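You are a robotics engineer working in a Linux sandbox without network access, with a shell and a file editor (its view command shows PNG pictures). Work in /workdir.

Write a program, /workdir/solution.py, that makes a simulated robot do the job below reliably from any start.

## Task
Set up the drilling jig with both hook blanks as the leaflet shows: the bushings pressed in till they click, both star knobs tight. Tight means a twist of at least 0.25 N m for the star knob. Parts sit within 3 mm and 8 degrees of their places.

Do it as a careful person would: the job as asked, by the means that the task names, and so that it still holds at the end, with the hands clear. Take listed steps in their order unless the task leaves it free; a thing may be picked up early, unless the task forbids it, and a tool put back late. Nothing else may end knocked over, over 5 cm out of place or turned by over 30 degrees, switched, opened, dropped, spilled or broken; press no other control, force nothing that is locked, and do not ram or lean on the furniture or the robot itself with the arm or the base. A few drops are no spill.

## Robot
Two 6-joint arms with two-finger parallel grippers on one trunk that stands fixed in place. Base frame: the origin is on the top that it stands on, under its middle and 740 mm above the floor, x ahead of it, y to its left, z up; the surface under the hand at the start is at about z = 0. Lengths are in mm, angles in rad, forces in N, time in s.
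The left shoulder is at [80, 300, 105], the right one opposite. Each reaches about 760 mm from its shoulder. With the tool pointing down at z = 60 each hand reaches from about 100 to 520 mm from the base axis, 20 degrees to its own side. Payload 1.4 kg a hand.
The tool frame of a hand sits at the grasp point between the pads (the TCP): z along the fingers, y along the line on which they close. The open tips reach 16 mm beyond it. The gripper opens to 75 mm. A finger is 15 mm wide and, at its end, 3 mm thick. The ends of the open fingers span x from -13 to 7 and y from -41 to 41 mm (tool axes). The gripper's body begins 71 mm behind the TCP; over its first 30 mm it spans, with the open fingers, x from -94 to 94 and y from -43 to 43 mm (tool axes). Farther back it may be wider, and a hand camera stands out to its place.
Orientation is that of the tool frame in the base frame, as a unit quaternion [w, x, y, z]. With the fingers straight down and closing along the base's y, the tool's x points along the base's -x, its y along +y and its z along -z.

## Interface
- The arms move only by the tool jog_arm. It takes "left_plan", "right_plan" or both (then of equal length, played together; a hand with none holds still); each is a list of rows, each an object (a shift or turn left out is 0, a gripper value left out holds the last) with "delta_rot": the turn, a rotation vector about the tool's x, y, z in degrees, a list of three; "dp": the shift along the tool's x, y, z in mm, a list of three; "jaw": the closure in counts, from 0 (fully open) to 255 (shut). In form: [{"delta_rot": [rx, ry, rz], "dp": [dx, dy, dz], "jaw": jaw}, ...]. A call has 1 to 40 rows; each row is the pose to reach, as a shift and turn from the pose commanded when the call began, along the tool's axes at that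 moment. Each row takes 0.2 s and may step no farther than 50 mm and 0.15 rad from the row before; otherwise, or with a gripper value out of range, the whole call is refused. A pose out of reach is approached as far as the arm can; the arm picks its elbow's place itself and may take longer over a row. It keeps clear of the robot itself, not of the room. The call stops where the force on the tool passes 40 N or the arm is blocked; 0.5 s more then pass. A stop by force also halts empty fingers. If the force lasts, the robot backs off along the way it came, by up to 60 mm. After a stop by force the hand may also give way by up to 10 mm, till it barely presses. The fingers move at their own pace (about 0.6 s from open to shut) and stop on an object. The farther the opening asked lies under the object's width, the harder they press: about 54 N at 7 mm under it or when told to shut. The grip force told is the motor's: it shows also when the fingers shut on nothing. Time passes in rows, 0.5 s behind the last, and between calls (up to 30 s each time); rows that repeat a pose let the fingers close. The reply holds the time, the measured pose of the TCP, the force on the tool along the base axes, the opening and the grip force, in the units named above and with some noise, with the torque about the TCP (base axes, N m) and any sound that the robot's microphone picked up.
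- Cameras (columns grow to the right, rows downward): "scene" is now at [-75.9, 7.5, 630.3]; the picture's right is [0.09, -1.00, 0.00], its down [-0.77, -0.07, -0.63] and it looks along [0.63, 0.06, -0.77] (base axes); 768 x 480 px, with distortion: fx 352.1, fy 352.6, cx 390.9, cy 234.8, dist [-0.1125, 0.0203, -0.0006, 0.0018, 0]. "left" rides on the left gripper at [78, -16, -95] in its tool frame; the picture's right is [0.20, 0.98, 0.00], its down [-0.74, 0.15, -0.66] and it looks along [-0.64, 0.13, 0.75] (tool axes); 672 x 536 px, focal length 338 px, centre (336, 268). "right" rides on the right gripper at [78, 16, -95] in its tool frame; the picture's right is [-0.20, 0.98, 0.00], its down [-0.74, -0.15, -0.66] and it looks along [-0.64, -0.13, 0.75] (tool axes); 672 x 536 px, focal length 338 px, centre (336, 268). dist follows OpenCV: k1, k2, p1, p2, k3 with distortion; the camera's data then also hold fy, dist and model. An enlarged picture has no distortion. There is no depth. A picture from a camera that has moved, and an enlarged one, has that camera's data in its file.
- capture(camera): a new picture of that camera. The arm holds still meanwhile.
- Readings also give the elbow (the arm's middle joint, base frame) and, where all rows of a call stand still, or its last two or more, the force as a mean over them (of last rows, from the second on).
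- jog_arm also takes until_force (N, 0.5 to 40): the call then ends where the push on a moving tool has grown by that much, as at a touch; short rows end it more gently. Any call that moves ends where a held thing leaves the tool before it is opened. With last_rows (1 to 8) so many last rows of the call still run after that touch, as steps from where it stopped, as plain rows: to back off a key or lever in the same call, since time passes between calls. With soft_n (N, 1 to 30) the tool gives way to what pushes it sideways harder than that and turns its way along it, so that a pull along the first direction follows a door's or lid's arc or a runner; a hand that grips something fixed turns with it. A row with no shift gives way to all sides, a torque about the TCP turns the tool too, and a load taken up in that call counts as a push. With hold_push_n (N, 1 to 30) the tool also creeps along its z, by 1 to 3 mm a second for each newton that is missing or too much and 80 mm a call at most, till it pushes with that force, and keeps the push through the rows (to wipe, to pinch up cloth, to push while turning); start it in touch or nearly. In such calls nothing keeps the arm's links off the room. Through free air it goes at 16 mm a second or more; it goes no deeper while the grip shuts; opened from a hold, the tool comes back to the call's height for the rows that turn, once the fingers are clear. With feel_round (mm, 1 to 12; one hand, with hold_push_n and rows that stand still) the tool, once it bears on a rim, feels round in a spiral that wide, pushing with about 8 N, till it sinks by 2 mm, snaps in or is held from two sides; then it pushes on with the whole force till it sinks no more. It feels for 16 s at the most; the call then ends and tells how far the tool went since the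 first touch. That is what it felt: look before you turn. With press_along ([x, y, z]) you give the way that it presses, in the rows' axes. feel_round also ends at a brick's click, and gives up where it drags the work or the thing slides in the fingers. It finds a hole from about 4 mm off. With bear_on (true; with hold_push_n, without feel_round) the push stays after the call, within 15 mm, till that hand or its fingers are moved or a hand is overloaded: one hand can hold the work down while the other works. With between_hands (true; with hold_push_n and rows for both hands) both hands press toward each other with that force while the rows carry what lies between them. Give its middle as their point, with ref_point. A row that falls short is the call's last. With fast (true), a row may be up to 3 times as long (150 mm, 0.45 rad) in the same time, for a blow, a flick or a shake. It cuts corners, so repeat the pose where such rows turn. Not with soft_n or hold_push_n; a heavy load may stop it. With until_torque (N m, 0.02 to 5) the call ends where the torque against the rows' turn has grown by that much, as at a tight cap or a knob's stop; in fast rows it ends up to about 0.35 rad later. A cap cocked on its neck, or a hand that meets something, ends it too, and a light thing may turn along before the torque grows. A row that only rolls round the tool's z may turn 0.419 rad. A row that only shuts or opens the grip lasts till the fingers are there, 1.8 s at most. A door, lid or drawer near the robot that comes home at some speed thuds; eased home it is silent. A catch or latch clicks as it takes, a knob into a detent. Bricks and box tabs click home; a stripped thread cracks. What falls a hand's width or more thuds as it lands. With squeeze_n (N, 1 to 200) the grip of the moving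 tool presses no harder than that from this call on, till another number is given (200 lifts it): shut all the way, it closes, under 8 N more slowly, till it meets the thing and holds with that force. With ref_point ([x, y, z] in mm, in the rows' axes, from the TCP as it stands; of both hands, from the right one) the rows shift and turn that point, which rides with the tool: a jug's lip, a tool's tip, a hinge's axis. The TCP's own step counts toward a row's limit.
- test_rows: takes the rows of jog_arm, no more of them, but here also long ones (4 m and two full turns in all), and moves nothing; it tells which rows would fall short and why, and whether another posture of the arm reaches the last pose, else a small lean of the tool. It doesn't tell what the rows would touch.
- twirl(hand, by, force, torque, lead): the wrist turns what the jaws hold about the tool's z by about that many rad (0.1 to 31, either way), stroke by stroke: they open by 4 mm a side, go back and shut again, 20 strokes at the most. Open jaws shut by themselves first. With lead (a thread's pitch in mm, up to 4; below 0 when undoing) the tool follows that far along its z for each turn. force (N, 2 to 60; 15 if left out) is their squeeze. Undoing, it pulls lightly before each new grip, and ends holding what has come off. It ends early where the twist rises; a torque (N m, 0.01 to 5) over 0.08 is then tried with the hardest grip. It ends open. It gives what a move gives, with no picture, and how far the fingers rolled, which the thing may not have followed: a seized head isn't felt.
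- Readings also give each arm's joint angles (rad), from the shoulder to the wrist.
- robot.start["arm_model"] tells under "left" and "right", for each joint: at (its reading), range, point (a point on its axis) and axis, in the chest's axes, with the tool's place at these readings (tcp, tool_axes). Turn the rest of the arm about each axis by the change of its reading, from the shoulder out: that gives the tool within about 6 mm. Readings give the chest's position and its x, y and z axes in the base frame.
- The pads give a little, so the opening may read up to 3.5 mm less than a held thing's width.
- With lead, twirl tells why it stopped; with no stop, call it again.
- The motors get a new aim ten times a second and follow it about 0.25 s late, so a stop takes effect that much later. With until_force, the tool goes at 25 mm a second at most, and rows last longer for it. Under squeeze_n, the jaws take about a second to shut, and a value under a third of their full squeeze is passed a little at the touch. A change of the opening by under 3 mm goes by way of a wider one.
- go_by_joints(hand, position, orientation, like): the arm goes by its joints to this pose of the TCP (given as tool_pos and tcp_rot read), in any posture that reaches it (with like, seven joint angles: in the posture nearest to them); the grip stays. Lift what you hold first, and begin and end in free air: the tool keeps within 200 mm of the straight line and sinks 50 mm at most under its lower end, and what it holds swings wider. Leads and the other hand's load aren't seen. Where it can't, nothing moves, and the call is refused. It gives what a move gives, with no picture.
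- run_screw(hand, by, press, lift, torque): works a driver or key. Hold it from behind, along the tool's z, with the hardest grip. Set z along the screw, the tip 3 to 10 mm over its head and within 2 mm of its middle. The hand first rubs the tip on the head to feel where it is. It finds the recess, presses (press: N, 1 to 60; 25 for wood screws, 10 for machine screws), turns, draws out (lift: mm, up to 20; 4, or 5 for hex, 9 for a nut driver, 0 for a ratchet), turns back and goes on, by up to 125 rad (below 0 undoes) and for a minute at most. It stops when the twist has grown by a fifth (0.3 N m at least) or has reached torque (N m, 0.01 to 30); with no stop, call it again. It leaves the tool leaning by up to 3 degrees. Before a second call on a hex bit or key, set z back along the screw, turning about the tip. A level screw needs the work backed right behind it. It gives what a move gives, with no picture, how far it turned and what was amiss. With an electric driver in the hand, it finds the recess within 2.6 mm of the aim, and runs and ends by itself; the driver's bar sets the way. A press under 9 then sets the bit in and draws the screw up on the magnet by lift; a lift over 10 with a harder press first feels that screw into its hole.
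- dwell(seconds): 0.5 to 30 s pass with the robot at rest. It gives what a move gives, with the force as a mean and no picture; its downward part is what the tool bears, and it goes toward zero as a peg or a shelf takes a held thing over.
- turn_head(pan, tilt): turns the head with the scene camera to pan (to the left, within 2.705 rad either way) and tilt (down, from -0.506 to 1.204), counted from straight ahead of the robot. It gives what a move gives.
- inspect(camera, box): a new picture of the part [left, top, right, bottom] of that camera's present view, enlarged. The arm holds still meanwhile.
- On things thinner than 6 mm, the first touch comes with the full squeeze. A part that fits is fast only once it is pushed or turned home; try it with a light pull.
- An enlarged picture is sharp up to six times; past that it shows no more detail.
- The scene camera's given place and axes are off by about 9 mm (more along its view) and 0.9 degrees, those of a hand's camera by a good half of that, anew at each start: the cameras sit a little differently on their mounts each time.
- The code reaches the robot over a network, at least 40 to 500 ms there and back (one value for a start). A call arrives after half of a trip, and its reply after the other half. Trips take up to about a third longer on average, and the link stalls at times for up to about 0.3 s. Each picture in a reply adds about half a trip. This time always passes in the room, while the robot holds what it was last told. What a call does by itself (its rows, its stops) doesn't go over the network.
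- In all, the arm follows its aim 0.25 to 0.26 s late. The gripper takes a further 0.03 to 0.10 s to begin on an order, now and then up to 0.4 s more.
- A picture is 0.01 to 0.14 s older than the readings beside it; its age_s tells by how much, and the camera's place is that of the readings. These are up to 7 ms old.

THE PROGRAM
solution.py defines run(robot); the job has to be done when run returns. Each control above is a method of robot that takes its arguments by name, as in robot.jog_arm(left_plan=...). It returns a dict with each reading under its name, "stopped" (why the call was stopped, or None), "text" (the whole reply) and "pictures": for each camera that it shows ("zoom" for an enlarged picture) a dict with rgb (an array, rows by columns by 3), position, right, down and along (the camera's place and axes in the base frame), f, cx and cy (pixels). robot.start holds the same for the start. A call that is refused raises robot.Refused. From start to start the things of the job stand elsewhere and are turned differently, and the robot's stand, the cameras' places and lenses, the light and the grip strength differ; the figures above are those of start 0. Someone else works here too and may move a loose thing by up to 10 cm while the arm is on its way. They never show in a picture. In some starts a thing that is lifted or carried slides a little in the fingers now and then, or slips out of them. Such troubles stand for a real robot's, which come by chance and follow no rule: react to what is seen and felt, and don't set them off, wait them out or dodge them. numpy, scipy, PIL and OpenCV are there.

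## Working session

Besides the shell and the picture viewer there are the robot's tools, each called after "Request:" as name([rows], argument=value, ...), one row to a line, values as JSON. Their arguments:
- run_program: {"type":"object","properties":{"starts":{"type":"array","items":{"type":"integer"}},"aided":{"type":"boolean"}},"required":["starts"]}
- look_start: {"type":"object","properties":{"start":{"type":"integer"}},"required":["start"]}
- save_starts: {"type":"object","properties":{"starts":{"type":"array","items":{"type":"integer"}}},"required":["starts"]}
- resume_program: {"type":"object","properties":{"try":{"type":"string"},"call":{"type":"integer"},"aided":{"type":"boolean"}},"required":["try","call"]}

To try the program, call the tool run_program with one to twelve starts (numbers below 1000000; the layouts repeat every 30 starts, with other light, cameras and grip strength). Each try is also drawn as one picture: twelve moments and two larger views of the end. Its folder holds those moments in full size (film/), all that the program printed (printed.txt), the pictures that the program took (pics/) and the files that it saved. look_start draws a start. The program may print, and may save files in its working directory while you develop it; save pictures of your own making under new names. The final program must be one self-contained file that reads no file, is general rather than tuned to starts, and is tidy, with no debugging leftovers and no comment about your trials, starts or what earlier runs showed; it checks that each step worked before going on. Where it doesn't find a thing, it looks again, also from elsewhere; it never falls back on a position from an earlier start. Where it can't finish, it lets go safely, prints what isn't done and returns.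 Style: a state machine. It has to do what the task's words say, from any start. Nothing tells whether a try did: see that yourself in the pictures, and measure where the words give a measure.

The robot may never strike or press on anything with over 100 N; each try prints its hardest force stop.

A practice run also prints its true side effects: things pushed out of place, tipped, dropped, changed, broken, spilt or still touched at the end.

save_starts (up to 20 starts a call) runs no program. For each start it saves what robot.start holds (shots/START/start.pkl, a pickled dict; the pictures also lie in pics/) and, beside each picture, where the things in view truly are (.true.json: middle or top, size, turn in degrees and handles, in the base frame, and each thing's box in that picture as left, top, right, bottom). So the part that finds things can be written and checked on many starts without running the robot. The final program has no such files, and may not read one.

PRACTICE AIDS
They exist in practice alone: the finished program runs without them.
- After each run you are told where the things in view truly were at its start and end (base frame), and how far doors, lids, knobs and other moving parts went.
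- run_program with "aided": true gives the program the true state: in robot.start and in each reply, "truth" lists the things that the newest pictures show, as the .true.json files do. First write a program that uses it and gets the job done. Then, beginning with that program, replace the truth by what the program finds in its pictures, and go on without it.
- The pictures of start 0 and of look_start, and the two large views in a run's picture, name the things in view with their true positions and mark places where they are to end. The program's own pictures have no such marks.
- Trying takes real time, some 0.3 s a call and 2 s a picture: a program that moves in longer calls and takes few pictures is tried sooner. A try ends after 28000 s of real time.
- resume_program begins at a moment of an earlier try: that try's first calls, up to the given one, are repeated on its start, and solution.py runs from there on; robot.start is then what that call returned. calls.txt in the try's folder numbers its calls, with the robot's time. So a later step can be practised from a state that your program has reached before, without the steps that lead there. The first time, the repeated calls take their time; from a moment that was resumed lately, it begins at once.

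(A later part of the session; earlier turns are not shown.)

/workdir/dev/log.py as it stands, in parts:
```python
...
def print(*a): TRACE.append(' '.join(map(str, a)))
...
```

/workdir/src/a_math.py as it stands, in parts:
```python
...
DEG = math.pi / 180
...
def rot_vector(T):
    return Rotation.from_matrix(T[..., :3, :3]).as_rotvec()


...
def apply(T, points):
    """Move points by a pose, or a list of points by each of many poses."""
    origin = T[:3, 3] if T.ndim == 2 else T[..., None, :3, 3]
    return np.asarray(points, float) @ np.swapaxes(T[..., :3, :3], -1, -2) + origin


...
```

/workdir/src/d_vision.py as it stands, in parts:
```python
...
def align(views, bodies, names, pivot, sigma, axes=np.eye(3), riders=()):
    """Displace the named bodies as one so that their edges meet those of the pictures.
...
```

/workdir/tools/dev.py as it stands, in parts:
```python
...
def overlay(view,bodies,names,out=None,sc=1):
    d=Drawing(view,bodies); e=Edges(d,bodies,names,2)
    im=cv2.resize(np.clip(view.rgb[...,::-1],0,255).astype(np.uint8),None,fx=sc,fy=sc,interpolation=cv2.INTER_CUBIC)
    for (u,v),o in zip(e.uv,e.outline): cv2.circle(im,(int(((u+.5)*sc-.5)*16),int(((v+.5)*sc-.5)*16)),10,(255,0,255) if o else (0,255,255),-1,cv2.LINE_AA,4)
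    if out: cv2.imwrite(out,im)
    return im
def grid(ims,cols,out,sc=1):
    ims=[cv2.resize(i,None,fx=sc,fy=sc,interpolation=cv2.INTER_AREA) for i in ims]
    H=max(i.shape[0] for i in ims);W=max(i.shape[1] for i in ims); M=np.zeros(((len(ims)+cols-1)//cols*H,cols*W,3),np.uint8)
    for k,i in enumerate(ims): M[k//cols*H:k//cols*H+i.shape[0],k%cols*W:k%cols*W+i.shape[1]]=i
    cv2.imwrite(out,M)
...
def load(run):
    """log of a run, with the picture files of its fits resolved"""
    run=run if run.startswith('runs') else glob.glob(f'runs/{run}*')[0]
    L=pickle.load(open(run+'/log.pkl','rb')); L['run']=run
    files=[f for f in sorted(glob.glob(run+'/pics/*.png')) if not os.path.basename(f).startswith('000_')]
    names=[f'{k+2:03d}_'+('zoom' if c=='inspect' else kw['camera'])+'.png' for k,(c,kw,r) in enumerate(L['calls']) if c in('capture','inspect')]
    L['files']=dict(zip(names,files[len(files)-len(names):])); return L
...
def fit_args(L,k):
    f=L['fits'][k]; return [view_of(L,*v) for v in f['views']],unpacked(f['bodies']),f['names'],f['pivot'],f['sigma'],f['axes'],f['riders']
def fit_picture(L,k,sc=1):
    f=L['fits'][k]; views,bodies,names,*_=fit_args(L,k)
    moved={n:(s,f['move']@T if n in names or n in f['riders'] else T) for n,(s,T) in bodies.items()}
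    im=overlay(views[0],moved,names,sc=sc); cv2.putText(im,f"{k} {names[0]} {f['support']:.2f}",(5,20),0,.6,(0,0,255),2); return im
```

Request:
run_program(starts=[360,361,362,363,366,369,370,373,374,376,378,381])

```text
start 360: the program ran to its end; ended at 1006 s after 476 calls; force stops 0; side effects: none; picture: runs/042_start360/film.png
truly, at the start (base frame, mm): red nest plate middle [308.0, 248.0, 23.0], turned 0.0 degrees; guide bar middle [308.0, -132.0, 24.0], turned 0.0 degrees; hook blank middle [148.0, 134.0, 16.0], turned -14.0 degrees; hook blank middle [379.0, 426.0, 10.0], turned -16.0 degrees; drill bushing middle [318.0, -278.0, 20.0], turned 8.0 degrees; star knob middle [158.0, -303.0, 13.0], turned 145.0 degrees; drill bushing middle [415.0, 9.0, 20.0], turned -135.0 degrees; star knob middle [426.0, -50.0, 24.0], turned -115.0 degrees; jig base middle [323.0, 48.0, 41.0], turned -90.0 degrees; jig build board middle [308.0, 48.0, 11.0], turned -90.0 degrees; drilling jig leaflet middle [577.0, 6.0, 133.0], turned -88.0 degrees
truly, at the end (base frame, mm): red nest plate middle [326.0, 49.0, 33.0], turned -90.0 degrees; guide bar middle [319.0, 48.0, 53.0], turned 90.0 degrees; hook blank middle [326.0, 6.0, 38.0], turned -90.0 degrees; hook blank middle [326.0, 91.0, 38.0], turned -90.0 degrees; drill bushing middle [319.0, 91.0, 58.0], turned -51.0 degrees; star knob middle [318.0, -50.0, 70.0], turned -91.0 degrees; drill bushing middle [319.0, 5.0, 58.0], turned -141.0 degrees; star knob middle [319.0, 146.0, 70.0], turned -109.0 degrees
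orient: the right camera does not show its fingers / orient: the right camera does not show its fingers / orient: the right camera does not show its fingers / orient: the right camera does not show its fingers / approach: the star knob is not where it was seen / The jig is set up.

start 361: the program ran to its end; ended at 802 s after 401 calls; force stops 0; side effects: none; picture: runs/042_start361/film.png
truly, at the start (base frame, mm): red nest plate middle [358.0, 248.0, 23.0], turned 0.0 degrees; guide bar middle [358.0, -132.0, 24.0], turned 0.0 degrees; hook blank middle [404.0, 429.0, 10.0], turned 66.0 degrees; hook blank middle [444.0, 322.0, 21.0], turned 16.0 degrees; drill bushing middle [215.0, -322.0, 9.0], turned -46.0 degrees; star knob middle [195.0, -126.0, 13.0], turned -27.0 degrees; drill bushing middle [475.0, -324.0, 9.0], turned 14.0 degrees; star knob middle [210.0, -49.0, 16.0], turned -69.0 degrees; jig base middle [373.0, 48.0, 41.0], turned -90.0 degrees; jig build board middle [358.0, 48.0, 11.0], turned -90.0 degrees; drilling jig leaflet middle [623.0, 36.0, 133.0], turned -90.0 degrees
truly, at the end (base frame, mm): red nest plate middle [375.0, 49.0, 33.0], turned -91.0 degrees; guide bar middle [368.0, 49.0, 53.0], turned 89.0 degrees; hook blank middle [376.0, 92.0, 38.0], turned -91.0 degrees; hook blank middle [375.0, 6.0, 38.0], turned -91.0 degrees; drill bushing middle [369.0, 92.0, 58.0], turned 161.0 degrees; star knob middle [367.0, -49.0, 70.0], turned -81.0 degrees; drill bushing middle [368.0, 6.0, 58.0], turned 56.0 degrees; star knob middle [369.0, 147.0, 70.0], turned -1.0 degrees
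The jig is set up.

start 362: the program ran to its end; ended at 226 s after 85 calls; force stops 0; side effects: none; picture: runs/042_start362/film.png
truly, at the start (base frame, mm): red nest plate middle [258.0, 98.0, 23.0], turned 0.0 degrees; guide bar middle [258.0, -282.0, 24.0], turned 0.0 degrees; hook blank middle [217.0, 269.0, 10.0], turned -8.0 degrees; hook blank middle [380.0, -13.0, 21.0], turned -125.0 degrees; drill bushing middle [367.0, -133.0, 20.0], turned 62.0 degrees; star knob middle [215.0, -476.0, 19.0], turned 3.0 degrees; drill bushing middle [164.0, -232.0, 20.0], turned 177.0 degrees; star knob middle [322.0, -465.0, 13.0], turned 59.0 degrees; drilling jig leaflet middle [528.0, -102.0, 133.0], turned -90.0 degrees; jig base middle [273.0, -102.0, 41.0], turned -90.0 degrees; jig build board middle [258.0, -102.0, 11.0], turned -90.0 degrees
truly, at the end (base frame, mm): red nest plate middle [258.0, 98.0, 23.0], turned 0.0 degrees; guide bar middle [258.0, -282.0, 24.0], turned 0.0 degrees; hook blank middle [217.0, 269.0, 10.0], turned -8.0 degrees; hook blank middle [380.0, -13.0, 21.0], turned -125.0 degrees; drill bushing middle [367.0, -133.0, 20.0], turned 62.0 degrees; star knob middle [215.0, -476.0, 19.0], turned 3.0 degrees; drill bushing middle [164.0, -232.0, 20.0], turned 177.0 degrees; star knob middle [322.0, -465.0, 13.0], turned 59.0 degrees
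how its fingers / orient: the left camera does not show its fingers / orient: the left camera does not show its fingers / orient: the left camera does not show its fingers / orient: the left camera does not show its fingers / orient: the left camera does not show its fingers / orient: the left camera does not show its fingers / orient: the left camera does not show its fingers / orient: the left camera does not show its fingers / orient: the left camera does not show its fingers / orient: the left camera does not show its fingers / orient: the left camera does not show its fingers / Not done: the nest plate is not in place; the left blank is not in place; the right blank is not in place; the

start 363: the program ran to its end; ended at 861 s after 424 calls; force stops 0; side effects: none; picture: runs/042_start363/film.png
truly, at the start (base frame, mm): red nest plate middle [308.0, 198.0, 23.0], turned 0.0 degrees; guide bar middle [308.0, -182.0, 24.0], turned 0.0 degrees; hook blank middle [156.0, 192.0, 15.0], turned -87.0 degrees; hook blank middle [337.0, 305.0, 21.0], turned -77.0 degrees; drill bushing middle [143.0, -244.0, 9.0], turned -121.0 degrees; star knob middle [247.0, -253.0, 24.0], turned 150.0 degrees; drill bushing middle [424.0, 46.0, 20.0], turned -10.0 degrees; star knob middle [328.0, -335.0, 24.0], turned -132.0 degrees; drilling jig leaflet middle [572.0, -119.0, 133.0], turned -89.0 degrees; jig base middle [323.0, -2.0, 41.0], turned -90.0 degrees; jig build board middle [308.0, -2.0, 11.0], turned -90.0 degrees
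truly, at the end (base frame, mm): red nest plate middle [327.0, -2.0, 33.0], turned -91.0 degrees; guide bar middle [318.0, -1.0, 53.0], turned 89.0 degrees; hook blank middle [326.0, -45.0, 38.0], turned -92.0 degrees; hook blank middle [327.0, 41.0, 38.0], turned -91.0 degrees; drill bushing middle [319.0, 42.0, 58.0], turned 56.0 degrees; star knob middle [319.0, 96.0, 70.0], turned 31.0 degrees; drill bushing middle [318.0, -44.0, 58.0], turned -17.0 degrees; star knob middle [317.0, -100.0, 70.0], turned -21.0 degrees
The jig is set up.

start 366: the program ran to its end; ended at 879 s after 403 calls; force stops 0; side effects: none; picture: runs/042_start366/film.png
truly, at the start (base frame, mm): red nest plate middle [308.0, 148.0, 23.0], turned 0.0 degrees; guide bar middle [308.0, -232.0, 24.0], turned 0.0 degrees; hook blank middle [463.0, 280.0, 10.0], turned -84.0 degrees; hook blank middle [387.0, 298.0, 18.0], turned 114.0 degrees; drill bushing middle [158.0, -225.0, 9.0], turned -7.0 degrees; drill bushing middle [449.0, -187.0, 9.0], turned -20.0 degrees; star knob middle [302.0, -438.0, 13.0], turned -56.0 degrees; jig base middle [323.0, -52.0, 41.0], turned -90.0 degrees; jig build board middle [308.0, -52.0, 11.0], turned -90.0 degrees; drilling jig leaflet middle [578.0, -52.0, 133.0], turned -90.0 degrees
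truly, at the end (base frame, mm): red nest plate middle [326.0, -51.0, 33.0], turned -91.0 degrees; guide bar middle [319.0, -51.0, 53.0], turned 89.0 degrees; hook blank middle [326.0, -93.0, 38.0], turned -91.0 degrees; hook blank middle [327.0, -8.0, 38.0], turned -91.0 degrees; drill bushing middle [318.0, -94.0, 58.0], turned 111.0 degrees; star knob middle [319.0, 47.0, 70.0], turned -54.0 degrees; drill bushing middle [319.0, -8.0, 58.0], turned 21.0 degrees; star knob middle [316.0, -149.0, 70.0], turned -25.0 degrees
The jig is set up.

start 369: the program ran to its end; ended at 916 s after 460 calls; force stops 0; side effects: none; picture: runs/042_start369/film.png
truly, at the start (base frame, mm): red nest plate middle [358.0, 198.0, 23.0], turned 0.0 degrees; guide bar middle [358.0, -182.0, 24.0], turned 0.0 degrees; hook blank middle [196.0, 52.0, 15.0], turned 16.0 degrees; hook blank middle [389.0, 319.0, 21.0], turned -86.0 degrees; drill bushing middle [513.0, 0.0, 12.0], turned -141.0 degrees; star knob middle [450.0, -388.0, 13.0], turned -42.0 degrees; drill bushing middle [237.0, -139.0, 20.0], turned 0.0 degrees; star knob middle [226.0, -377.0, 20.0], turned 178.0 degrees; jig base middle [373.0, -2.0, 41.0], turned -90.0 degrees; jig build board middle [358.0, -2.0, 11.0], turned -90.0 degrees; drilling jig leaflet middle [620.0, -9.0, 133.0], turned -91.0 degrees
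truly, at the end (base frame, mm): red nest plate middle [376.0, -1.0, 33.0], turned -91.0 degrees; guide bar middle [368.0, -2.0, 53.0], turned 89.0 degrees; hook blank middle [376.0, -44.0, 38.0], turned -91.0 degrees; hook blank middle [377.0, 43.0, 38.0], turned -90.0 degrees; drill bushing middle [368.0, -45.0, 58.0], turned 44.0 degrees; star knob middle [367.0, -100.0, 70.0], turned -36.0 degrees; drill bushing middle [369.0, 41.0, 58.0], turned 27.0 degrees; star knob middle [369.0, 96.0, 70.0], turned -57.0 degrees
The jig is set up.

start 370: the program ran to its end; ended at 842 s after 395 calls; force stops 0; side effects: none; picture: runs/042_start370/film.png
truly, at the start (base frame, mm): red nest plate middle [358.0, 148.0, 23.0], turned 0.0 degrees; guide bar middle [358.0, -232.0, 24.0], turned 0.0 degrees; hook blank middle [249.0, 73.0, 21.0], turned 32.0 degrees; hook blank middle [276.0, -11.0, 21.0], turned -93.0 degrees; drill bushing middle [211.0, -163.0, 9.0], turned -176.0 degrees; star knob middle [233.0, -340.0, 24.0], turned 45.0 degrees; drill bushing middle [269.0, -83.0, 20.0], turned 97.0 degrees; jig base middle [373.0, -52.0, 41.0], turned -90.0 degrees; jig build board middle [358.0, -52.0, 11.0], turned -90.0 degrees; drilling jig leaflet middle [614.0, -73.0, 133.0], turned -88.0 degrees
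truly, at the end (base frame, mm): red nest plate middle [376.0, -51.0, 33.0], turned -90.0 degrees; guide bar middle [368.0, -51.0, 53.0], turned 89.0 degrees; hook blank middle [376.0, -8.0, 38.0], turned -90.0 degrees; hook blank middle [375.0, -94.0, 38.0], turned -91.0 degrees; drill bushing middle [368.0, -94.0, 58.0], turned -152.0 degrees; star knob middle [369.0, 47.0, 70.0], turned 161.0 degrees; drill bushing middle [369.0, -8.0, 58.0], turned 123.0 degrees; star knob middle [367.0, -149.0, 70.0], turned -111.0 degrees
The jig is set up.

start 373: the program ran to its end; ended at 847 s after 467 calls; force stops 0; side effects: none; picture: runs/042_start373/film.png
truly, at the start (base frame, mm): red nest plate middle [308.0, 198.0, 23.0], turned 0.0 degrees; guide bar middle [308.0, -182.0, 24.0], turned 0.0 degrees; hook blank middle [154.0, 240.0, 10.0], turned -104.0 degrees; hook blank middle [414.0, 354.0, 16.0], turned -34.0 degrees; drill bushing middle [469.0, -329.0, 9.0], turned -45.0 degrees; star knob middle [188.0, -329.0, 24.0], turned 137.0 degrees; drill bushing middle [429.0, 41.0, 20.0], turned 100.0 degrees; star knob middle [212.0, -48.0, 24.0], turned -55.0 degrees; drilling jig leaflet middle [568.0, -67.0, 133.0], turned -94.0 degrees; jig base middle [323.0, -2.0, 41.0], turned -90.0 degrees; jig build board middle [308.0, -2.0, 11.0], turned -90.0 degrees
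truly, at the end (base frame, mm): red nest plate middle [326.0, -1.0, 33.0], turned -91.0 degrees; guide bar middle [319.0, -1.0, 53.0], turned 89.0 degrees; hook blank middle [326.0, -43.0, 38.0], turned -91.0 degrees; hook blank middle [326.0, 42.0, 38.0], turned -90.0 degrees; drill bushing middle [319.0, 42.0, 58.0], turned -151.0 degrees; star knob middle [317.0, -99.0, 70.0], turned -81.0 degrees; drill bushing middle [318.0, -44.0, 58.0], turned 92.0 degrees; star knob middle [320.0, 97.0, 70.0], turned -127.0 degrees
The jig is set up.

start 374: the program ran to its end; ended at 1012 s after 495 calls; force stops 0; side effects: none; picture: runs/042_start374/film.png
truly, at the start (base frame, mm): red nest plate middle [258.0, 98.0, 23.0], turned 0.0 degrees; guide bar middle [258.0, -282.0, 24.0], turned 0.0 degrees; hook blank middle [134.0, -41.0, 21.0], turned 92.0 degrees; hook blank middle [229.0, 231.0, 21.0], turned -172.0 degrees; drill bushing middle [279.0, -434.0, 20.0], turned -104.0 degrees; drill bushing middle [369.0, -124.0, 20.0], turned 80.0 degrees; star knob middle [248.0, -385.0, 24.0], turned 179.0 degrees; jig base middle [273.0, -102.0, 41.0], turned -90.0 degrees; jig build board middle [258.0, -102.0, 11.0], turned -90.0 degrees
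truly, at the end (base frame, mm): red nest plate middle [275.0, -102.0, 33.0], turned -91.0 degrees; guide bar middle [268.0, -102.0, 53.0], turned 89.0 degrees; hook blank middle [274.0, -145.0, 38.0], turned -91.0 degrees; hook blank middle [275.0, -60.0, 38.0], turned -91.0 degrees; drill bushing middle [269.0, -59.0, 58.0], turned -27.0 degrees; star knob middle [266.0, -200.0, 70.0], turned 84.0 degrees; drill bushing middle [267.0, -145.0, 58.0], turned 50.0 degrees; star knob middle [269.0, -4.0, 70.0], turned 161.0 degrees
The jig is set up.

start 376: the program ran to its end; ended at 1074 s after 484 calls; force stops 0; side effects: none; picture: runs/042_start376/film.png
truly, at the start (base frame, mm): red nest plate middle [358.0, 148.0, 23.0], turned 0.0 degrees; guide bar middle [358.0, -232.0, 24.0], turned 0.0 degrees; hook blank middle [511.0, 285.0, 20.0], turned 100.0 degrees; hook blank middle [378.0, 335.0, 10.0], turned 43.0 degrees; drill bushing middle [290.0, -306.0, 20.0], turned -131.0 degrees; star knob middle [505.0, -411.0, 13.0], turned -166.0 degrees; drill bushing middle [519.0, -102.0, 9.0], turned 54.0 degrees; star knob middle [242.0, -176.0, 24.0], turned 65.0 degrees; jig base middle [373.0, -52.0, 41.0], turned -90.0 degrees; jig build board middle [358.0, -52.0, 11.0], turned -90.0 degrees; drilling jig leaflet middle [625.0, -68.0, 133.0], turned -89.0 degrees
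truly, at the end (base frame, mm): red nest plate middle [377.0, -51.0, 33.0], turned -91.0 degrees; guide bar middle [369.0, -51.0, 53.0], turned 89.0 degrees; hook blank middle [376.0, -94.0, 38.0], turned -91.0 degrees; hook blank middle [377.0, -7.0, 38.0], turned -91.0 degrees; drill bushing middle [369.0, -8.0, 58.0], turned 100.0 degrees; star knob middle [367.0, -149.0, 70.0], turned -172.0 degrees; drill bushing middle [368.0, -94.0, 58.0], turned 131.0 degrees; star knob middle [369.0, 47.0, 70.0], turned 107.0 degrees
carry: the right arm was stopped: stopped in row 8 (right hand): the held thing left the tool; the commanded p / The jig is set up.

start 378: the program ran to its end; ended at 774 s after 412 calls; force stops 0; side effects: none; picture: runs/042_start378/film.png
truly, at the start (base frame, mm): red nest plate middle [258.0, 148.0, 23.0], turned 0.0 degrees; guide bar middle [258.0, -232.0, 24.0], turned 0.0 degrees; hook blank middle [374.0, 301.0, 18.0], turned -101.0 degrees; hook blank middle [294.0, 273.0, 21.0], turned -139.0 degrees; drill bushing middle [332.0, -402.0, 10.0], turned 10.0 degrees; star knob middle [160.0, -315.0, 24.0], turned -130.0 degrees; drill bushing middle [367.0, -424.0, 9.0], turned -99.0 degrees; star knob middle [271.0, -372.0, 24.0], turned -136.0 degrees; drilling jig leaflet middle [513.0, 30.0, 133.0], turned -89.0 degrees; jig base middle [273.0, -52.0, 41.0], turned -90.0 degrees; jig build board middle [258.0, -52.0, 11.0], turned -90.0 degrees
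truly, at the end (base frame, mm): red nest plate middle [276.0, -50.0, 33.0], turned -91.0 degrees; guide bar middle [268.0, -51.0, 53.0], turned 89.0 degrees; hook blank middle [276.0, -7.0, 38.0], turned -91.0 degrees; hook blank middle [276.0, -93.0, 38.0], turned -91.0 degrees; drill bushing middle [267.0, -94.0, 58.0], turned -41.0 degrees; star knob middle [269.0, 47.0, 70.0], turned 53.0 degrees; drill bushing middle [269.0, -8.0, 58.0], turned -99.0 degrees; star knob middle [266.0, -149.0, 70.0], turned -134.0 degrees
The jig is set up.

start 381: the program ran to its end; ended at 913 s after 468 calls; force stops 0; side effects: none; picture: runs/042_start381/film.png
truly, at the start (base frame, mm): red nest plate middle [308.0, 298.0, 23.0], turned 0.0 degrees; guide bar middle [308.0, -82.0, 24.0], turned 0.0 degrees; hook blank middle [189.0, 150.0, 21.0], turned 93.0 degrees; hook blank middle [434.0, 470.0, 16.0], turned -139.0 degrees; drill bushing middle [155.0, -194.0, 9.0], turned -7.0 degrees; star knob middle [477.0, 13.0, 23.0], turned -96.0 degrees; drill bushing middle [255.0, -211.0, 20.0], turned 90.0 degrees; star knob middle [144.0, 30.0, 13.0], turned 42.0 degrees; jig base middle [323.0, 98.0, 41.0], turned -90.0 degrees; jig build board middle [308.0, 98.0, 11.0], turned -90.0 degrees; drilling jig leaflet middle [578.0, 98.0, 133.0], turned -90.0 degrees
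truly, at the end (base frame, mm): red nest plate middle [327.0, 98.0, 33.0], turned -90.0 degrees; guide bar middle [319.0, 97.0, 53.0], turned -91.0 degrees; hook blank middle [326.0, 56.0, 38.0], turned -90.0 degrees; hook blank middle [328.0, 141.0, 38.0], turned -90.0 degrees; drill bushing middle [319.0, 54.0, 58.0], turned 135.0 degrees; star knob middle [318.0, 0.0, 70.0], turned 67.0 degrees; drill bushing middle [319.0, 140.0, 58.0], turned 138.0 degrees; star knob middle [319.0, 196.0, 70.0], turned 90.0 degrees
The jig is set up.
```

```bash
cd /workdir; grep -v "^    #" runs/042_start362/trace.txt | cut -c1-170 | head -50; echo; grep -v "^    #" runs/042_start360/trace.txt | cut -c1-170 | head -50; cat tools/fits.py; cat tools/dev.py | head -60
```

```text
== [0] call 0 t0 ORIENT  
      fit0 005_zoom.png board sup 0.80 n580 [-3.16 -3.12  3.81] [ 1.09 -1.21  0.43] 0.1s
      fit1 005_zoom.png left foot sup 1.00 n63 [5.16 2.93 0.  ] [ 0.   -0.   -0.31] 0.0s
      fit11 007_left.png finger 1 sup 0.40 n293 [-0.71  0.12  8.63] [-0.53  0.44 -0.35] 0.1s
orient: the left camera does not show its fingers
== [1] call 6 t19 RECOVER  
== [2] call 6 t19 ORIENT  
      fit12 011_zoom.png board sup 0.79 n629 [-3.1  -3.04  2.84] [ 1.26 -0.98  0.57] 0.1s
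      fit13 011_zoom.png left foot sup 1.00 n73 [4.2 4.3 0. ] [-0.   -0.   -0.25] 0.1s
      fit23 013_left.png finger 1 sup 0.43 n298 [-0.75  0.29  8.7 ] [-0.64  0.47 -0.4 ] 0.1s
orient: the left camera does not show its fingers
== [3] call 12 t34 RECOVER  
== [4] call 12 t34 ORIENT  
      fit24 017_zoom.png board sup 0.80 n617 [-4.61 -3.    6.71] [ 0.94 -1.57  0.57] 0.1s
      fit25 017_zoom.png left foot sup 1.00 n74 [3.84 1.02 0.  ] [ 0.   -0.   -0.26] 0.1s
      fit35 019_left.png finger 1 sup 0.38 n297 [-0.91  0.23  8.44] [-0.62  0.28 -0.37] 0.1s
orient: the left camera does not show its fingers
== [5] call 18 t50 RECOVER  
== [6] call 18 t50 ORIENT  
      fit36 023_zoom.png board sup 0.79 n567 [-2.51 -2.6   2.54] [ 0.92 -1.13  0.22] 0.1s
      fit37 023_zoom.png left foot sup 1.00 n58 [6.4  4.28 0.  ] [ 0.   -0.   -0.43] 0.1s
      fit47 025_left.png finger 1 sup 0.38 n298 [-1.01  0.64  8.41] [-0.66  0.23 -0.52] 0.1s
orient: the left camera does not show its fingers
== [7] call 24 t65 RECOVER  
== [8] call 24 t65 ORIENT  
      fit48 029_zoom.png board sup 0.80 n583 [-2.86 -2.91  3.85] [ 1.08 -1.34  0.46] 0.1s
      fit49 029_zoom.png left foot sup 1.00 n63 [4.02 2.65 0.  ] [ 0.   -0.   -0.32] 0.0s
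      fit59 031_left.png finger 1 sup 0.39 n295 [-0.82  0.69  8.46] [-0.57  0.32 -0.59] 0.1s
orient: the left camera does not show its fingers
== [9] call 30 t81 RECOVER  
== [10] call 30 t81 ORIENT  
      fit60 035_zoom.png board sup 0.81 n638 [-3.06 -2.86  2.76] [ 1.23 -0.97  0.45] 0.1s
      fit61 035_zoom.png left foot sup 1.00 n68 [4.32 4.93 0.  ] [-0.   -0.   -0.24] 0.1s
      fit71 037_left.png finger 1 sup 0.39 n300 [-0.9   0.33  8.5 ] [-0.66  0.31 -0.4 ] 0.1s
orient: the left camera does not show its fingers
== [11] call 36 t96 RECOVER  
== [12] call 36 t96 ORIENT  
      fit72 041_zoom.png board sup 0.80 n607 [-5.32 -2.6   6.68] [ 0.92 -1.59  0.41] 0.1s
      fit73 041_zoom.png left foot sup 1.00 n76 [3.67 1.2  0.  ] [ 0.   -0.   -0.26] 0.0s
      fit83 043_left.png finger 1 sup 0.40 n294 [-0.86  0.24  8.55] [-0.56  0.38 -0.39] 0.1s
orient: the left camera does not show its fingers
== [13] call 42 t112 RECOVER  
== [14] call 42 t112 ORIENT  
      fit84 047_zoom.png board sup 0.78 n573 [-2.03 -2.18  2.22] [ 0.9  -1.15  0.2 ] 0.1s
      fit85 047_zoom.png left foot sup 1.00 n58 [6.39 4.61 0.  ] [ 0.   -0.   -0.45] 0.0s
      fit95 049_left.png finger 1 sup 0.38 n292 [-0.76  0.39  8.65] [-0.6   0.45 -0.46] 0.1s
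orient: the left camera does not show its fingers
== [15] call 48 t127 RECOVER  
== [16] call 48 t127 ORIENT  
      fit96 053_zoom.png board sup 0.80 n578 [-3.35 -2.58  4.17] [ 1.1  -1.3   0.61] 0.1s

== [0] call 0 t0 ORIENT  
      fit0 005_zoom.png board sup 0.85 n633 [  8.13   0.58 -10.94] [-0.07  0.12 -0.  ] 0.1s
      fit1 005_zoom.png left foot sup 1.00 n52 [11.85  0.44  0.  ] [-0.  -0.  -0.6] 0.1s
      fit11 007_left.png finger 1 sup 0.93 n275 [-0.53 -1.69 -1.07] [ 0.15 -0.07 -0.03] 0.1s
      fit12 008_left.png board sup 0.82 n789 [-0.93 -2.77 -0.39] [-1.36  0.63 -0.85] 0.2s
      fit13 010_left.png board sup 0.84 n737 [0.44 0.04 0.5 ] [0.06 0.01 0.02] 0.1s
      fit14 013_right.png finger 1 sup 0.48 n281 [-3.84  5.4   6.74] [ 1.31 -1.09 -0.02] 0.1s
orient: the right camera does not show its fingers
== [1] call 12 t32 RECOVER  
== [2] call 12 t32 ORIENT  
      fit15 017_zoom.png board sup 0.85 n675 [  7.66   0.34 -10.13] [-0.11  0.11 -0.  ] 0.1s
      fit16 017_zoom.png left foot sup 1.00 n28 [13.13  4.04  0.  ] [ 0.   -0.   -0.26] 0.1s
      fit26 019_left.png board sup 0.82 n780 [ 0.56  2.26 -0.3 ] [ 0.09 -0.07  0.48] 0.1s
      fit27 021_left.png board sup 0.84 n759 [-0.03 -0.25  0.2 ] [ 0.04  0.01 -0.2 ] 0.1s
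      fit28 024_right.png finger 1 sup 0.49 n280 [-3.41  6.39  6.59] [ 1.04 -0.9  -0.27] 0.1s
orient: the right camera does not show its fingers
== [3] call 23 t59 RECOVER  
== [4] call 23 t59 ORIENT  
      fit29 028_zoom.png board sup 0.86 n681 [ 7.67  0.57 -9.94] [-0.01  0.13  0.09] 0.1s
      fit30 028_zoom.png left foot sup 1.00 n26 [11.32 -3.08  0.  ] [-0.   -0.   -0.32] 0.1s
      fit40 030_left.png board sup 0.82 n798 [-2.03 -2.14  0.31] [-0.19 -0.02 -0.05] 0.1s
      fit41 032_left.png board sup 0.84 n750 [-0.09 -0.01  0.16] [-0.02 -0.    0.18] 0.1s
      fit42 035_right.png finger 1 sup 0.48 n285 [-3.5   5.63  6.73] [ 1.2  -0.97 -0.  ] 0.1s
orient: the right camera does not show its fingers
== [5] call 34 t87 RECOVER  
== [6] call 34 t87 ORIENT  
      fit43 039_zoom.png board sup 0.86 n671 [  8.83   0.66 -12.06] [-0.14  0.16 -0.18] 0.1s
      fit44 039_zoom.png left foot sup 1.00 n78 [11.44  0.65  0.  ] [ 0.   -0.   -0.58] 0.1s
      fit54 041_left.png board sup 0.83 n795 [ 1.48  0.14 -0.63] [ 0.08  0.13 -0.28] 0.1s
      fit55 043_left.png board sup 0.85 n765 [-0.18 -0.03  0.38] [ 0.07 -0.03 -0.14] 0.1s
      fit56 046_right.png finger 1 sup 0.49 n280 [-3.44  5.63  6.83] [ 1.19 -0.87 -0.01] 0.1s
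orient: the right camera does not show its fingers
== [7] call 45 t114 RECOVER  
== [8] call 45 t114 ORIENT  
      fit57 050_zoom.png board sup 0.86 n633 [  7.98   0.73 -11.01] [-0.07  0.1   0.03] 0.1s
      fit58 050_zoom.png left foot sup 1.00 n56 [11.66  0.42  0.  ] [-0.   -0.   -0.59] 0.1s
      fit68 052_left.png board sup 0.81 n778 [ 0.04  0.05 -0.1 ] [-0.11  0.12 -0.02] 0.1s
      fit69 054_left.png board sup 0.83 n755 [0.32 0.21 0.2 ] [ 0.01 -0.03  0.08] 0.1s
      fit70 057_right.png finger 1 sup 0.76 n273 [-4.62  5.49 11.04] [ 0.17 -0.41  0.13] 0.1s
      fit71 058_right.png board sup 0.78 n673 [-2.37  3.81  1.86] [ 1.56 -0.14  0.09] 0.2s
      fit72 060_right.png board sup 0.82 n707 [0.59 0.72 1.26] [ 0.14 -0.48  0.12] 0.1s
== [9] call 60 t150 SURVEY  
      find0 062_zoom.png nest plate red 1.2s | 0.80 [  0.2 200.6  23. ] t0 y-0
      find1 063_zoom.png nest plate red 1.2s | 0.82 [  0.3 200.6  22.9] t0 y-0
      find2 064_zoom.png nest plate red 0.0s
      find3 062_zoom.png hook blank blank 0.6s | 0.93 [ 71.5 379.2   9.3] t0 y-16 | 0.91 [-160.1   86.2   15.9] t10 y-15
      find4 063_zoom.png hook blank blank 0.8s | 0.92 [-160.1   86.2   15.6] t9 y-14 | 0.33 [ -76.9 -174.4   38.8] t102 y-176
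      find5 064_zoom.png hook blank blank 0.4s | 0.33 [ -77.9 -174.5   39.4] t101 y-176
      find6 062_zoom.png guide bar blue 0.0s
      find7 063_zoom.png guide bar blue 1.3s | 0.89 [  -2.6 -180.    28.1] t9 y0
exec(open('/workdir/tools/dev.py').read())
L=load(sys.argv[1]); ks=[int(k) for k in sys.argv[4:]]
grid([fit_picture(L,k) for k in ks],int(sys.argv[2]),'/tmp/m.png',float(sys.argv[3]))
import pickle, glob, json, os, sys, time
exec(''.join(open(f).read() for f in sorted(glob.glob('/workdir/src/*.py'))))
np.set_printoptions(precision=2,suppress=True,linewidth=170)
def qpose(p,q): return pose(p,Rotation.from_quat(np.roll(q,-1)).as_matrix())
def overlay(view,bodies,names,out=None,sc=1):
    d=Drawing(view,bodies); e=Edges(d,bodies,names,2)
    im=cv2.resize(np.clip(view.rgb[...,::-1],0,255).astype(np.uint8),None,fx=sc,fy=sc,interpolation=cv2.INTER_CUBIC)
    for (u,v),o in zip(e.uv,e.outline): cv2.circle(im,(int(((u+.5)*sc-.5)*16),int(((v+.5)*sc-.5)*16)),10,(255,0,255) if o else (0,255,255),-1,cv2.LINE_AA,4)
    if out: cv2.imwrite(out,im)
    return im
def grid(ims,cols,out,sc=1):
    ims=[cv2.resize(i,None,fx=sc,fy=sc,interpolation=cv2.INTER_AREA) for i in ims]
    H=max(i.shape[0] for i in ims);W=max(i.shape[1] for i in ims); M=np.zeros(((len(ims)+cols-1)//cols*H,cols*W,3),np.uint8)
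    for k,i in enumerate(ims): M[k//cols*H:k//cols*H+i.shape[0],k%cols*W:k%cols*W+i.shape[1]]=i
    cv2.imwrite(out,M)
NAMED={'red nest plate':PLATE,'guide bar':BAR,'hook blank':BLANK,'drill bushing':BUSHING,'star knob':KNOB}
def truth(s): return json.load(open(f'shots/{s%30}/pics/000_scene.true.json'))['things']
class FakeRobot:
    Refused=RuntimeError
    def __init__(s,n): s.start=pickle.load(open(f'shots/{n}/start.pkl','rb'))
def load(run):
    """log of a run, with the picture files of its fits resolved"""
    run=run if run.startswith('runs') else glob.glob(f'runs/{run}*')[0]
    L=pickle.load(open(run+'/log.pkl','rb')); L['run']=run
    files=[f for f in sorted(glob.glob(run+'/pics/*.png')) if not os.path.basename(f).startswith('000_')]
    names=[f'{k+2:03d}_'+('zoom' if c=='inspect' else kw['camera'])+'.png' for k,(c,kw,r) in enumerate(L['calls']) if c in('capture','inspect')]
    L['files']=dict(zip(names,files[len(files)-len(names):])); return L
def view_of(L,meta,T): return View({**meta,'rgb':cv2.imread(L['files'][meta['file']])[...,::-1]},T.copy())
def unpacked(b): return {n:(eval(s),T) for n,(s,T) in b.items()}
def fit_args(L,k):
    f=L['fits'][k]; return [view_of(L,*v) for v in f['views']],unpacked(f['bodies']),f['names'],f['pivot'],f['sigma'],f['axes'],f['riders']
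def fit_picture(L,k,sc=1):
    f=L['fits'][k]; views,bodies,names,*_=fit_args(L,k)
    moved={n:(s,f['move']@T if n in names or n in f['riders'] else T) for n,(s,T) in bodies.items()}
    im=overlay(views[0],moved,names,sc=sc); cv2.putText(im,f"{k} {names[0]} {f['support']:.2f}",(5,20),0,.6,(0,0,255),2); return im
```

```bash
cd /workdir && for d in runs/0{2[7-9],3[0-9],4[0-9]}_start*; do [ -f $d/trace.txt ] && grep "finger 1 sup" $d/trace.txt | head -2 | sed "s|^ *|$d |"; done | awk '{print}' | sort -k7 -n | cut -c1-150 | head -40; for d in runs/0{2[7-9],3[0-9],4[0-9]}_start*; do [ -f $d/trace.txt ] && grep "finger 1 sup" $d/trace.txt | head -2; done | wc -l
```

```text
runs/042_start362 fit11 007_left.png finger 1 sup 0.40 n293 [-0.71  0.12  8.63] [-0.53  0.44 -0.35] 0.1s
runs/042_start362 fit23 013_left.png finger 1 sup 0.43 n298 [-0.75  0.29  8.7 ] [-0.64  0.47 -0.4 ] 0.1s
runs/042_start360 fit14 013_right.png finger 1 sup 0.48 n281 [-3.84  5.4   6.74] [ 1.31 -1.09 -0.02] 0.1s
runs/042_start366 fit14 013_right.png finger 1 sup 0.81 n295 [-10.56  -1.39  13.02] [ 0.18 -0.29  0.13] 0.1s
runs/036_start125 fit14 013_right.png finger 1 sup 0.90 n284 [1.01 1.75 7.92] [-0.04 -0.18  0.08] 0.1s
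runs/027_start46 fit11 007_left.png finger 1 sup 0.91 n277 [-3.24 -2.5   5.13] [-0.03  0.32 -0.44] 0.1s
runs/029_start14 fit14 013_right.png finger 1 sup 0.91 n278 [ 6.21 -2.16  0.43] [ 0.35 -0.31  0.29] 0.1s
runs/029_start32 fit14 013_right.png finger 1 sup 0.91 n291 [-4.06  3.36 -0.25] [-0.2  -0.74 -0.08] 0.1s
runs/029_start74 fit14 013_right.png finger 1 sup 0.91 n266 [-4.82  2.27 -1.7 ] [-0.26 -0.43  0.42] 0.1s
runs/033_start20 fit14 013_right.png finger 1 sup 0.91 n284 [-3.61  1.19 10.82] [ 0.36 -0.34  0.33] 0.1s
runs/033_start24 fit14 013_right.png finger 1 sup 0.91 n295 [-6.9  -3.74  2.93] [-0.37  0.49  0.17] 0.1s
runs/034_start14 fit14 013_right.png finger 1 sup 0.91 n277 [ 6.21 -2.2   0.39] [ 0.35 -0.31  0.3 ] 0.1s
runs/034_start74 fit14 013_right.png finger 1 sup 0.91 n266 [-4.82  2.27 -1.64] [-0.24 -0.41  0.41] 0.1s
runs/035_start101 fit11 007_left.png finger 1 sup 0.91 n293 [-2.44  2.38  9.81] [ 0.82 -0.34 -0.16] 0.1s
runs/035_start116 fit11 007_left.png finger 1 sup 0.91 n293 [-0.33 -1.27 10.67] [ 0.33 -0.53 -0.27] 0.1s
runs/035_start91 fit11 007_left.png finger 1 sup 0.91 n304 [-3.24  0.48  7.55] [-0.25 -0.56  0.01] 0.1s
runs/038_start182 fit14 013_right.png finger 1 sup 0.91 n316 [-5.36 -1.39  6.42] [-0.3  -0.25 -0.14] 0.1s
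runs/038_start189 fit14 013_right.png finger 1 sup 0.91 n288 [-6.49 -6.27  2.61] [ 0.12 -0.34  0.92] 0.1s
runs/038_start190 fit11 007_left.png finger 1 sup 0.91 n288 [ 1.48 -0.44  4.22] [-0.22 -0.04 -0.08] 0.1s
runs/040_start253 fit14 013_right.png finger 1 sup 0.91 n300 [-0.13 -3.97 10.49] [ 0.51 -0.14  0.19] 0.1s
runs/041_start338 fit14 013_right.png finger 1 sup 0.91 n257 [ 1.75  0.86 -5.52] [-0.09 -0.43  0.38] 0.1s
runs/041_start345 fit14 013_right.png finger 1 sup 0.91 n293 [-0.74 -1.87  6.01] [-0.14  0.32  0.18] 0.2s
runs/042_start363 fit11 007_left.png finger 1 sup 0.91 n302 [-2.46  1.98  7.12] [-0.61 -0.37 -0.08] 0.1s
runs/042_start369 fit14 013_right.png finger 1 sup 0.91 n290 [-2.35  3.64  8.84] [-0.18 -0.21  0.15] 0.1s
runs/042_start374 fit14 013_right.png finger 1 sup 0.91 n299 [0.57 0.92 4.5 ] [ 0.36 -0.53  0.16] 0.1s
runs/027_start13 fit11 007_left.png finger 1 sup 0.92 n296 [-3.21 -0.89  2.24] [0.02 0.04 0.18] 0.1s
runs/027_start14 fit14 013_right.png finger 1 sup 0.92 n278 [ 6.21 -2.15  0.47] [ 0.35 -0.31  0.29] 0.1s
runs/027_start33 fit14 013_right.png finger 1 sup 0.92 n298 [-1.01  1.2   7.86] [ 0.04 -0.05  0.17] 0.1s
runs/027_start7 fit14 013_right.png finger 1 sup 0.92 n298 [-3.64 -0.51  6.76] [ 0.03 -0.48  0.36] 0.1s
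runs/027_start72 fit11 007_left.png finger 1 sup 0.92 n301 [-9.17  0.85  8.56] [-0.3  -0.18 -0.84] 0.1s
runs/027_start72 fit14 013_right.png finger 1 sup 0.92 n250 [  2.07   1.89 -11.71] [-0.53 -0.35  0.39] 0.1s
runs/029_start44 fit11 007_left.png finger 1 sup 0.92 n296 [ 1.28 -2.3   7.28] [ 0.09  0.47 -0.54] 0.1s
runs/029_start44 fit14 013_right.png finger 1 sup 0.92 n290 [ 1.14 -0.41  3.72] [0.19 0.1  0.39] 0.1s
runs/032_start14 fit14 013_right.png finger 1 sup 0.92 n277 [ 6.22 -2.16  0.47] [ 0.35 -0.3   0.29] 0.1s
runs/032_start44 fit11 007_left.png finger 1 sup 0.92 n296 [ 1.27 -2.31  7.27] [ 0.09  0.47 -0.53] 0.1s
runs/032_start44 fit14 013_right.png finger 1 sup 0.92 n292 [ 1.13 -0.41  3.73] [0.19 0.1  0.4 ] 0.1s
runs/032_start74 fit14 013_right.png finger 1 sup 0.92 n267 [-4.84  2.27 -1.69] [-0.25 -0.44  0.43] 0.1s
runs/033_start26 fit11 007_left.png finger 1 sup 0.92 n276 [ 1.69  7.81 -2.07] [-0.22 -0.57 -0.07] 0.1s
runs/033_start27 fit11 007_left.png finger 1 sup 0.92 n291 [-0.07 -2.25  8.77] [-0.36 -0.42 -0.08] 0.1s
runs/033_start62 fit14 013_right.png finger 1 sup 0.92 n273 [ 1.37  3.19 -1.65] [ 0.4  -1.2   0.31] 0.1s
214
```

```bash
cd /workdir && cat > /tmp/fing.py <<'E'
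exec(open('/workdir/tools/dev.py').read())
ims=[]
for run,k in (('042_start362',11),('042_start360',14),('042_start366',14)):
    L=load(run); ims.append(fit_picture(L,k))
    views,bodies,names,pivot,sigma,axes,riders=fit_args(L,k)
    best=None
    for sg in ((5,5,5,.3,.3,.3),(8,8,8,.5,.5,.5),(10,10,10,1,1,1),(12,12,12,.6,.6,.6)):
        f=align(views,bodies,names,pivot,sg,axes,riders)
        b2={n:(s,f.move@T) for n,(s,T) in bodies.items()}
        f2=align(views,b2,names,pivot,(3,3,3,.5,.5,.5),axes,riders)
        M=f2.move@f.move
        print(run,sg,round(f.support,2),apply(f.move,pivot)-pivot,rot_vector(f.move)/DEG,'| again',round(f2.support,2),apply(M,pivot)-pivot,rot_vector(M)/DEG)
        if not best or f2.support>best[0]: best=f2.support,M
    ims.append(overlay(views[0],{n:(s,best[1]@T) for n,(s,T) in bodies.items()},names))
    print({k:v for k,v in L['fits'][k]['views'][0][0].items() if k in('f','cx','cy')})
grid(ims,2,'/tmp/m.png',0.9)
E
OMP_NUM_THREADS=1 python /tmp/fing.py
```

```text
042_start362 (5, 5, 5, 0.3, 0.3, 0.3) 0.4 [-0.71  0.12  8.63] [-0.53  0.44 -0.35] | again 0.93 [-2.84  0.03 13.89] [-0.72 -0.31  0.35]
042_start362 (8, 8, 8, 0.5, 0.5, 0.5) 0.94 [-2.86  0.01 13.88] [-0.72 -0.33  0.36] | again 0.93 [-2.87 -0.01 13.87] [-0.72 -0.33  0.37]
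042_start362 (10, 10, 10, 1, 1, 1) 0.94 [-2.87 -0.   13.87] [-0.72 -0.33  0.37] | again 0.94 [-2.87 -0.01 13.87] [-0.72 -0.33  0.37]
042_start362 (12, 12, 12, 0.6, 0.6, 0.6) 0.94 [-2.87  0.01 13.87] [-0.72 -0.33  0.36] | again 0.93 [-2.86 -0.01 13.88] [-0.72 -0.33  0.37]
{'f': 337.6, 'cx': 336.0, 'cy': 268.0}
042_start360 (5, 5, 5, 0.3, 0.3, 0.3) 0.48 [-3.84  5.4   6.74] [ 1.31 -1.09 -0.02] | again 0.93 [-4.8   4.85 13.28] [ 0.03 -0.2   0.5 ]
042_start360 (8, 8, 8, 0.5, 0.5, 0.5) 0.93 [-4.78  4.85 13.3 ] [ 0.03 -0.18  0.5 ] | again 0.93 [-4.78  4.83 13.3 ] [ 0.03 -0.18  0.51]
042_start360 (10, 10, 10, 1, 1, 1) 0.93 [-4.78  4.83 13.3 ] [ 0.03 -0.18  0.51] | again 0.93 [-4.78  4.83 13.31] [ 0.03 -0.18  0.51]
042_start360 (12, 12, 12, 0.6, 0.6, 0.6) 0.93 [-4.78  4.84 13.31] [ 0.03 -0.18  0.5 ] | again 0.93 [-4.78  4.83 13.3 ] [ 0.03 -0.18  0.51]
{'f': 337.6, 'cx': 336.0, 'cy': 268.0}
042_start366 (5, 5, 5, 0.3, 0.3, 0.3) 0.81 [-10.56  -1.39  13.02] [ 0.18 -0.29  0.13] | again 0.93 [-10.83  -1.58  15.07] [ 0.03 -0.12  0.36]
042_start366 (8, 8, 8, 0.5, 0.5, 0.5) 0.81 [-10.59  -1.42  13.05] [ 0.19 -0.31  0.15] | again 0.93 [-10.83  -1.57  15.07] [ 0.03 -0.12  0.36]
042_start366 (10, 10, 10, 1, 1, 1) 0.81 [-10.61  -1.45  12.97] [ 0.2  -0.33  0.15] | again 0.93 [-10.83  -1.58  15.07] [ 0.03 -0.12  0.36]
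042_start366 (12, 12, 12, 0.6, 0.6, 0.6) 0.81 [-10.6   -1.44  12.98] [ 0.2  -0.33  0.15] | again 0.93 [-10.83  -1.58  15.07] [ 0.03 -0.12  0.36]
{'f': 337.6, 'cx': 336.0, 'cy': 268.0}
```

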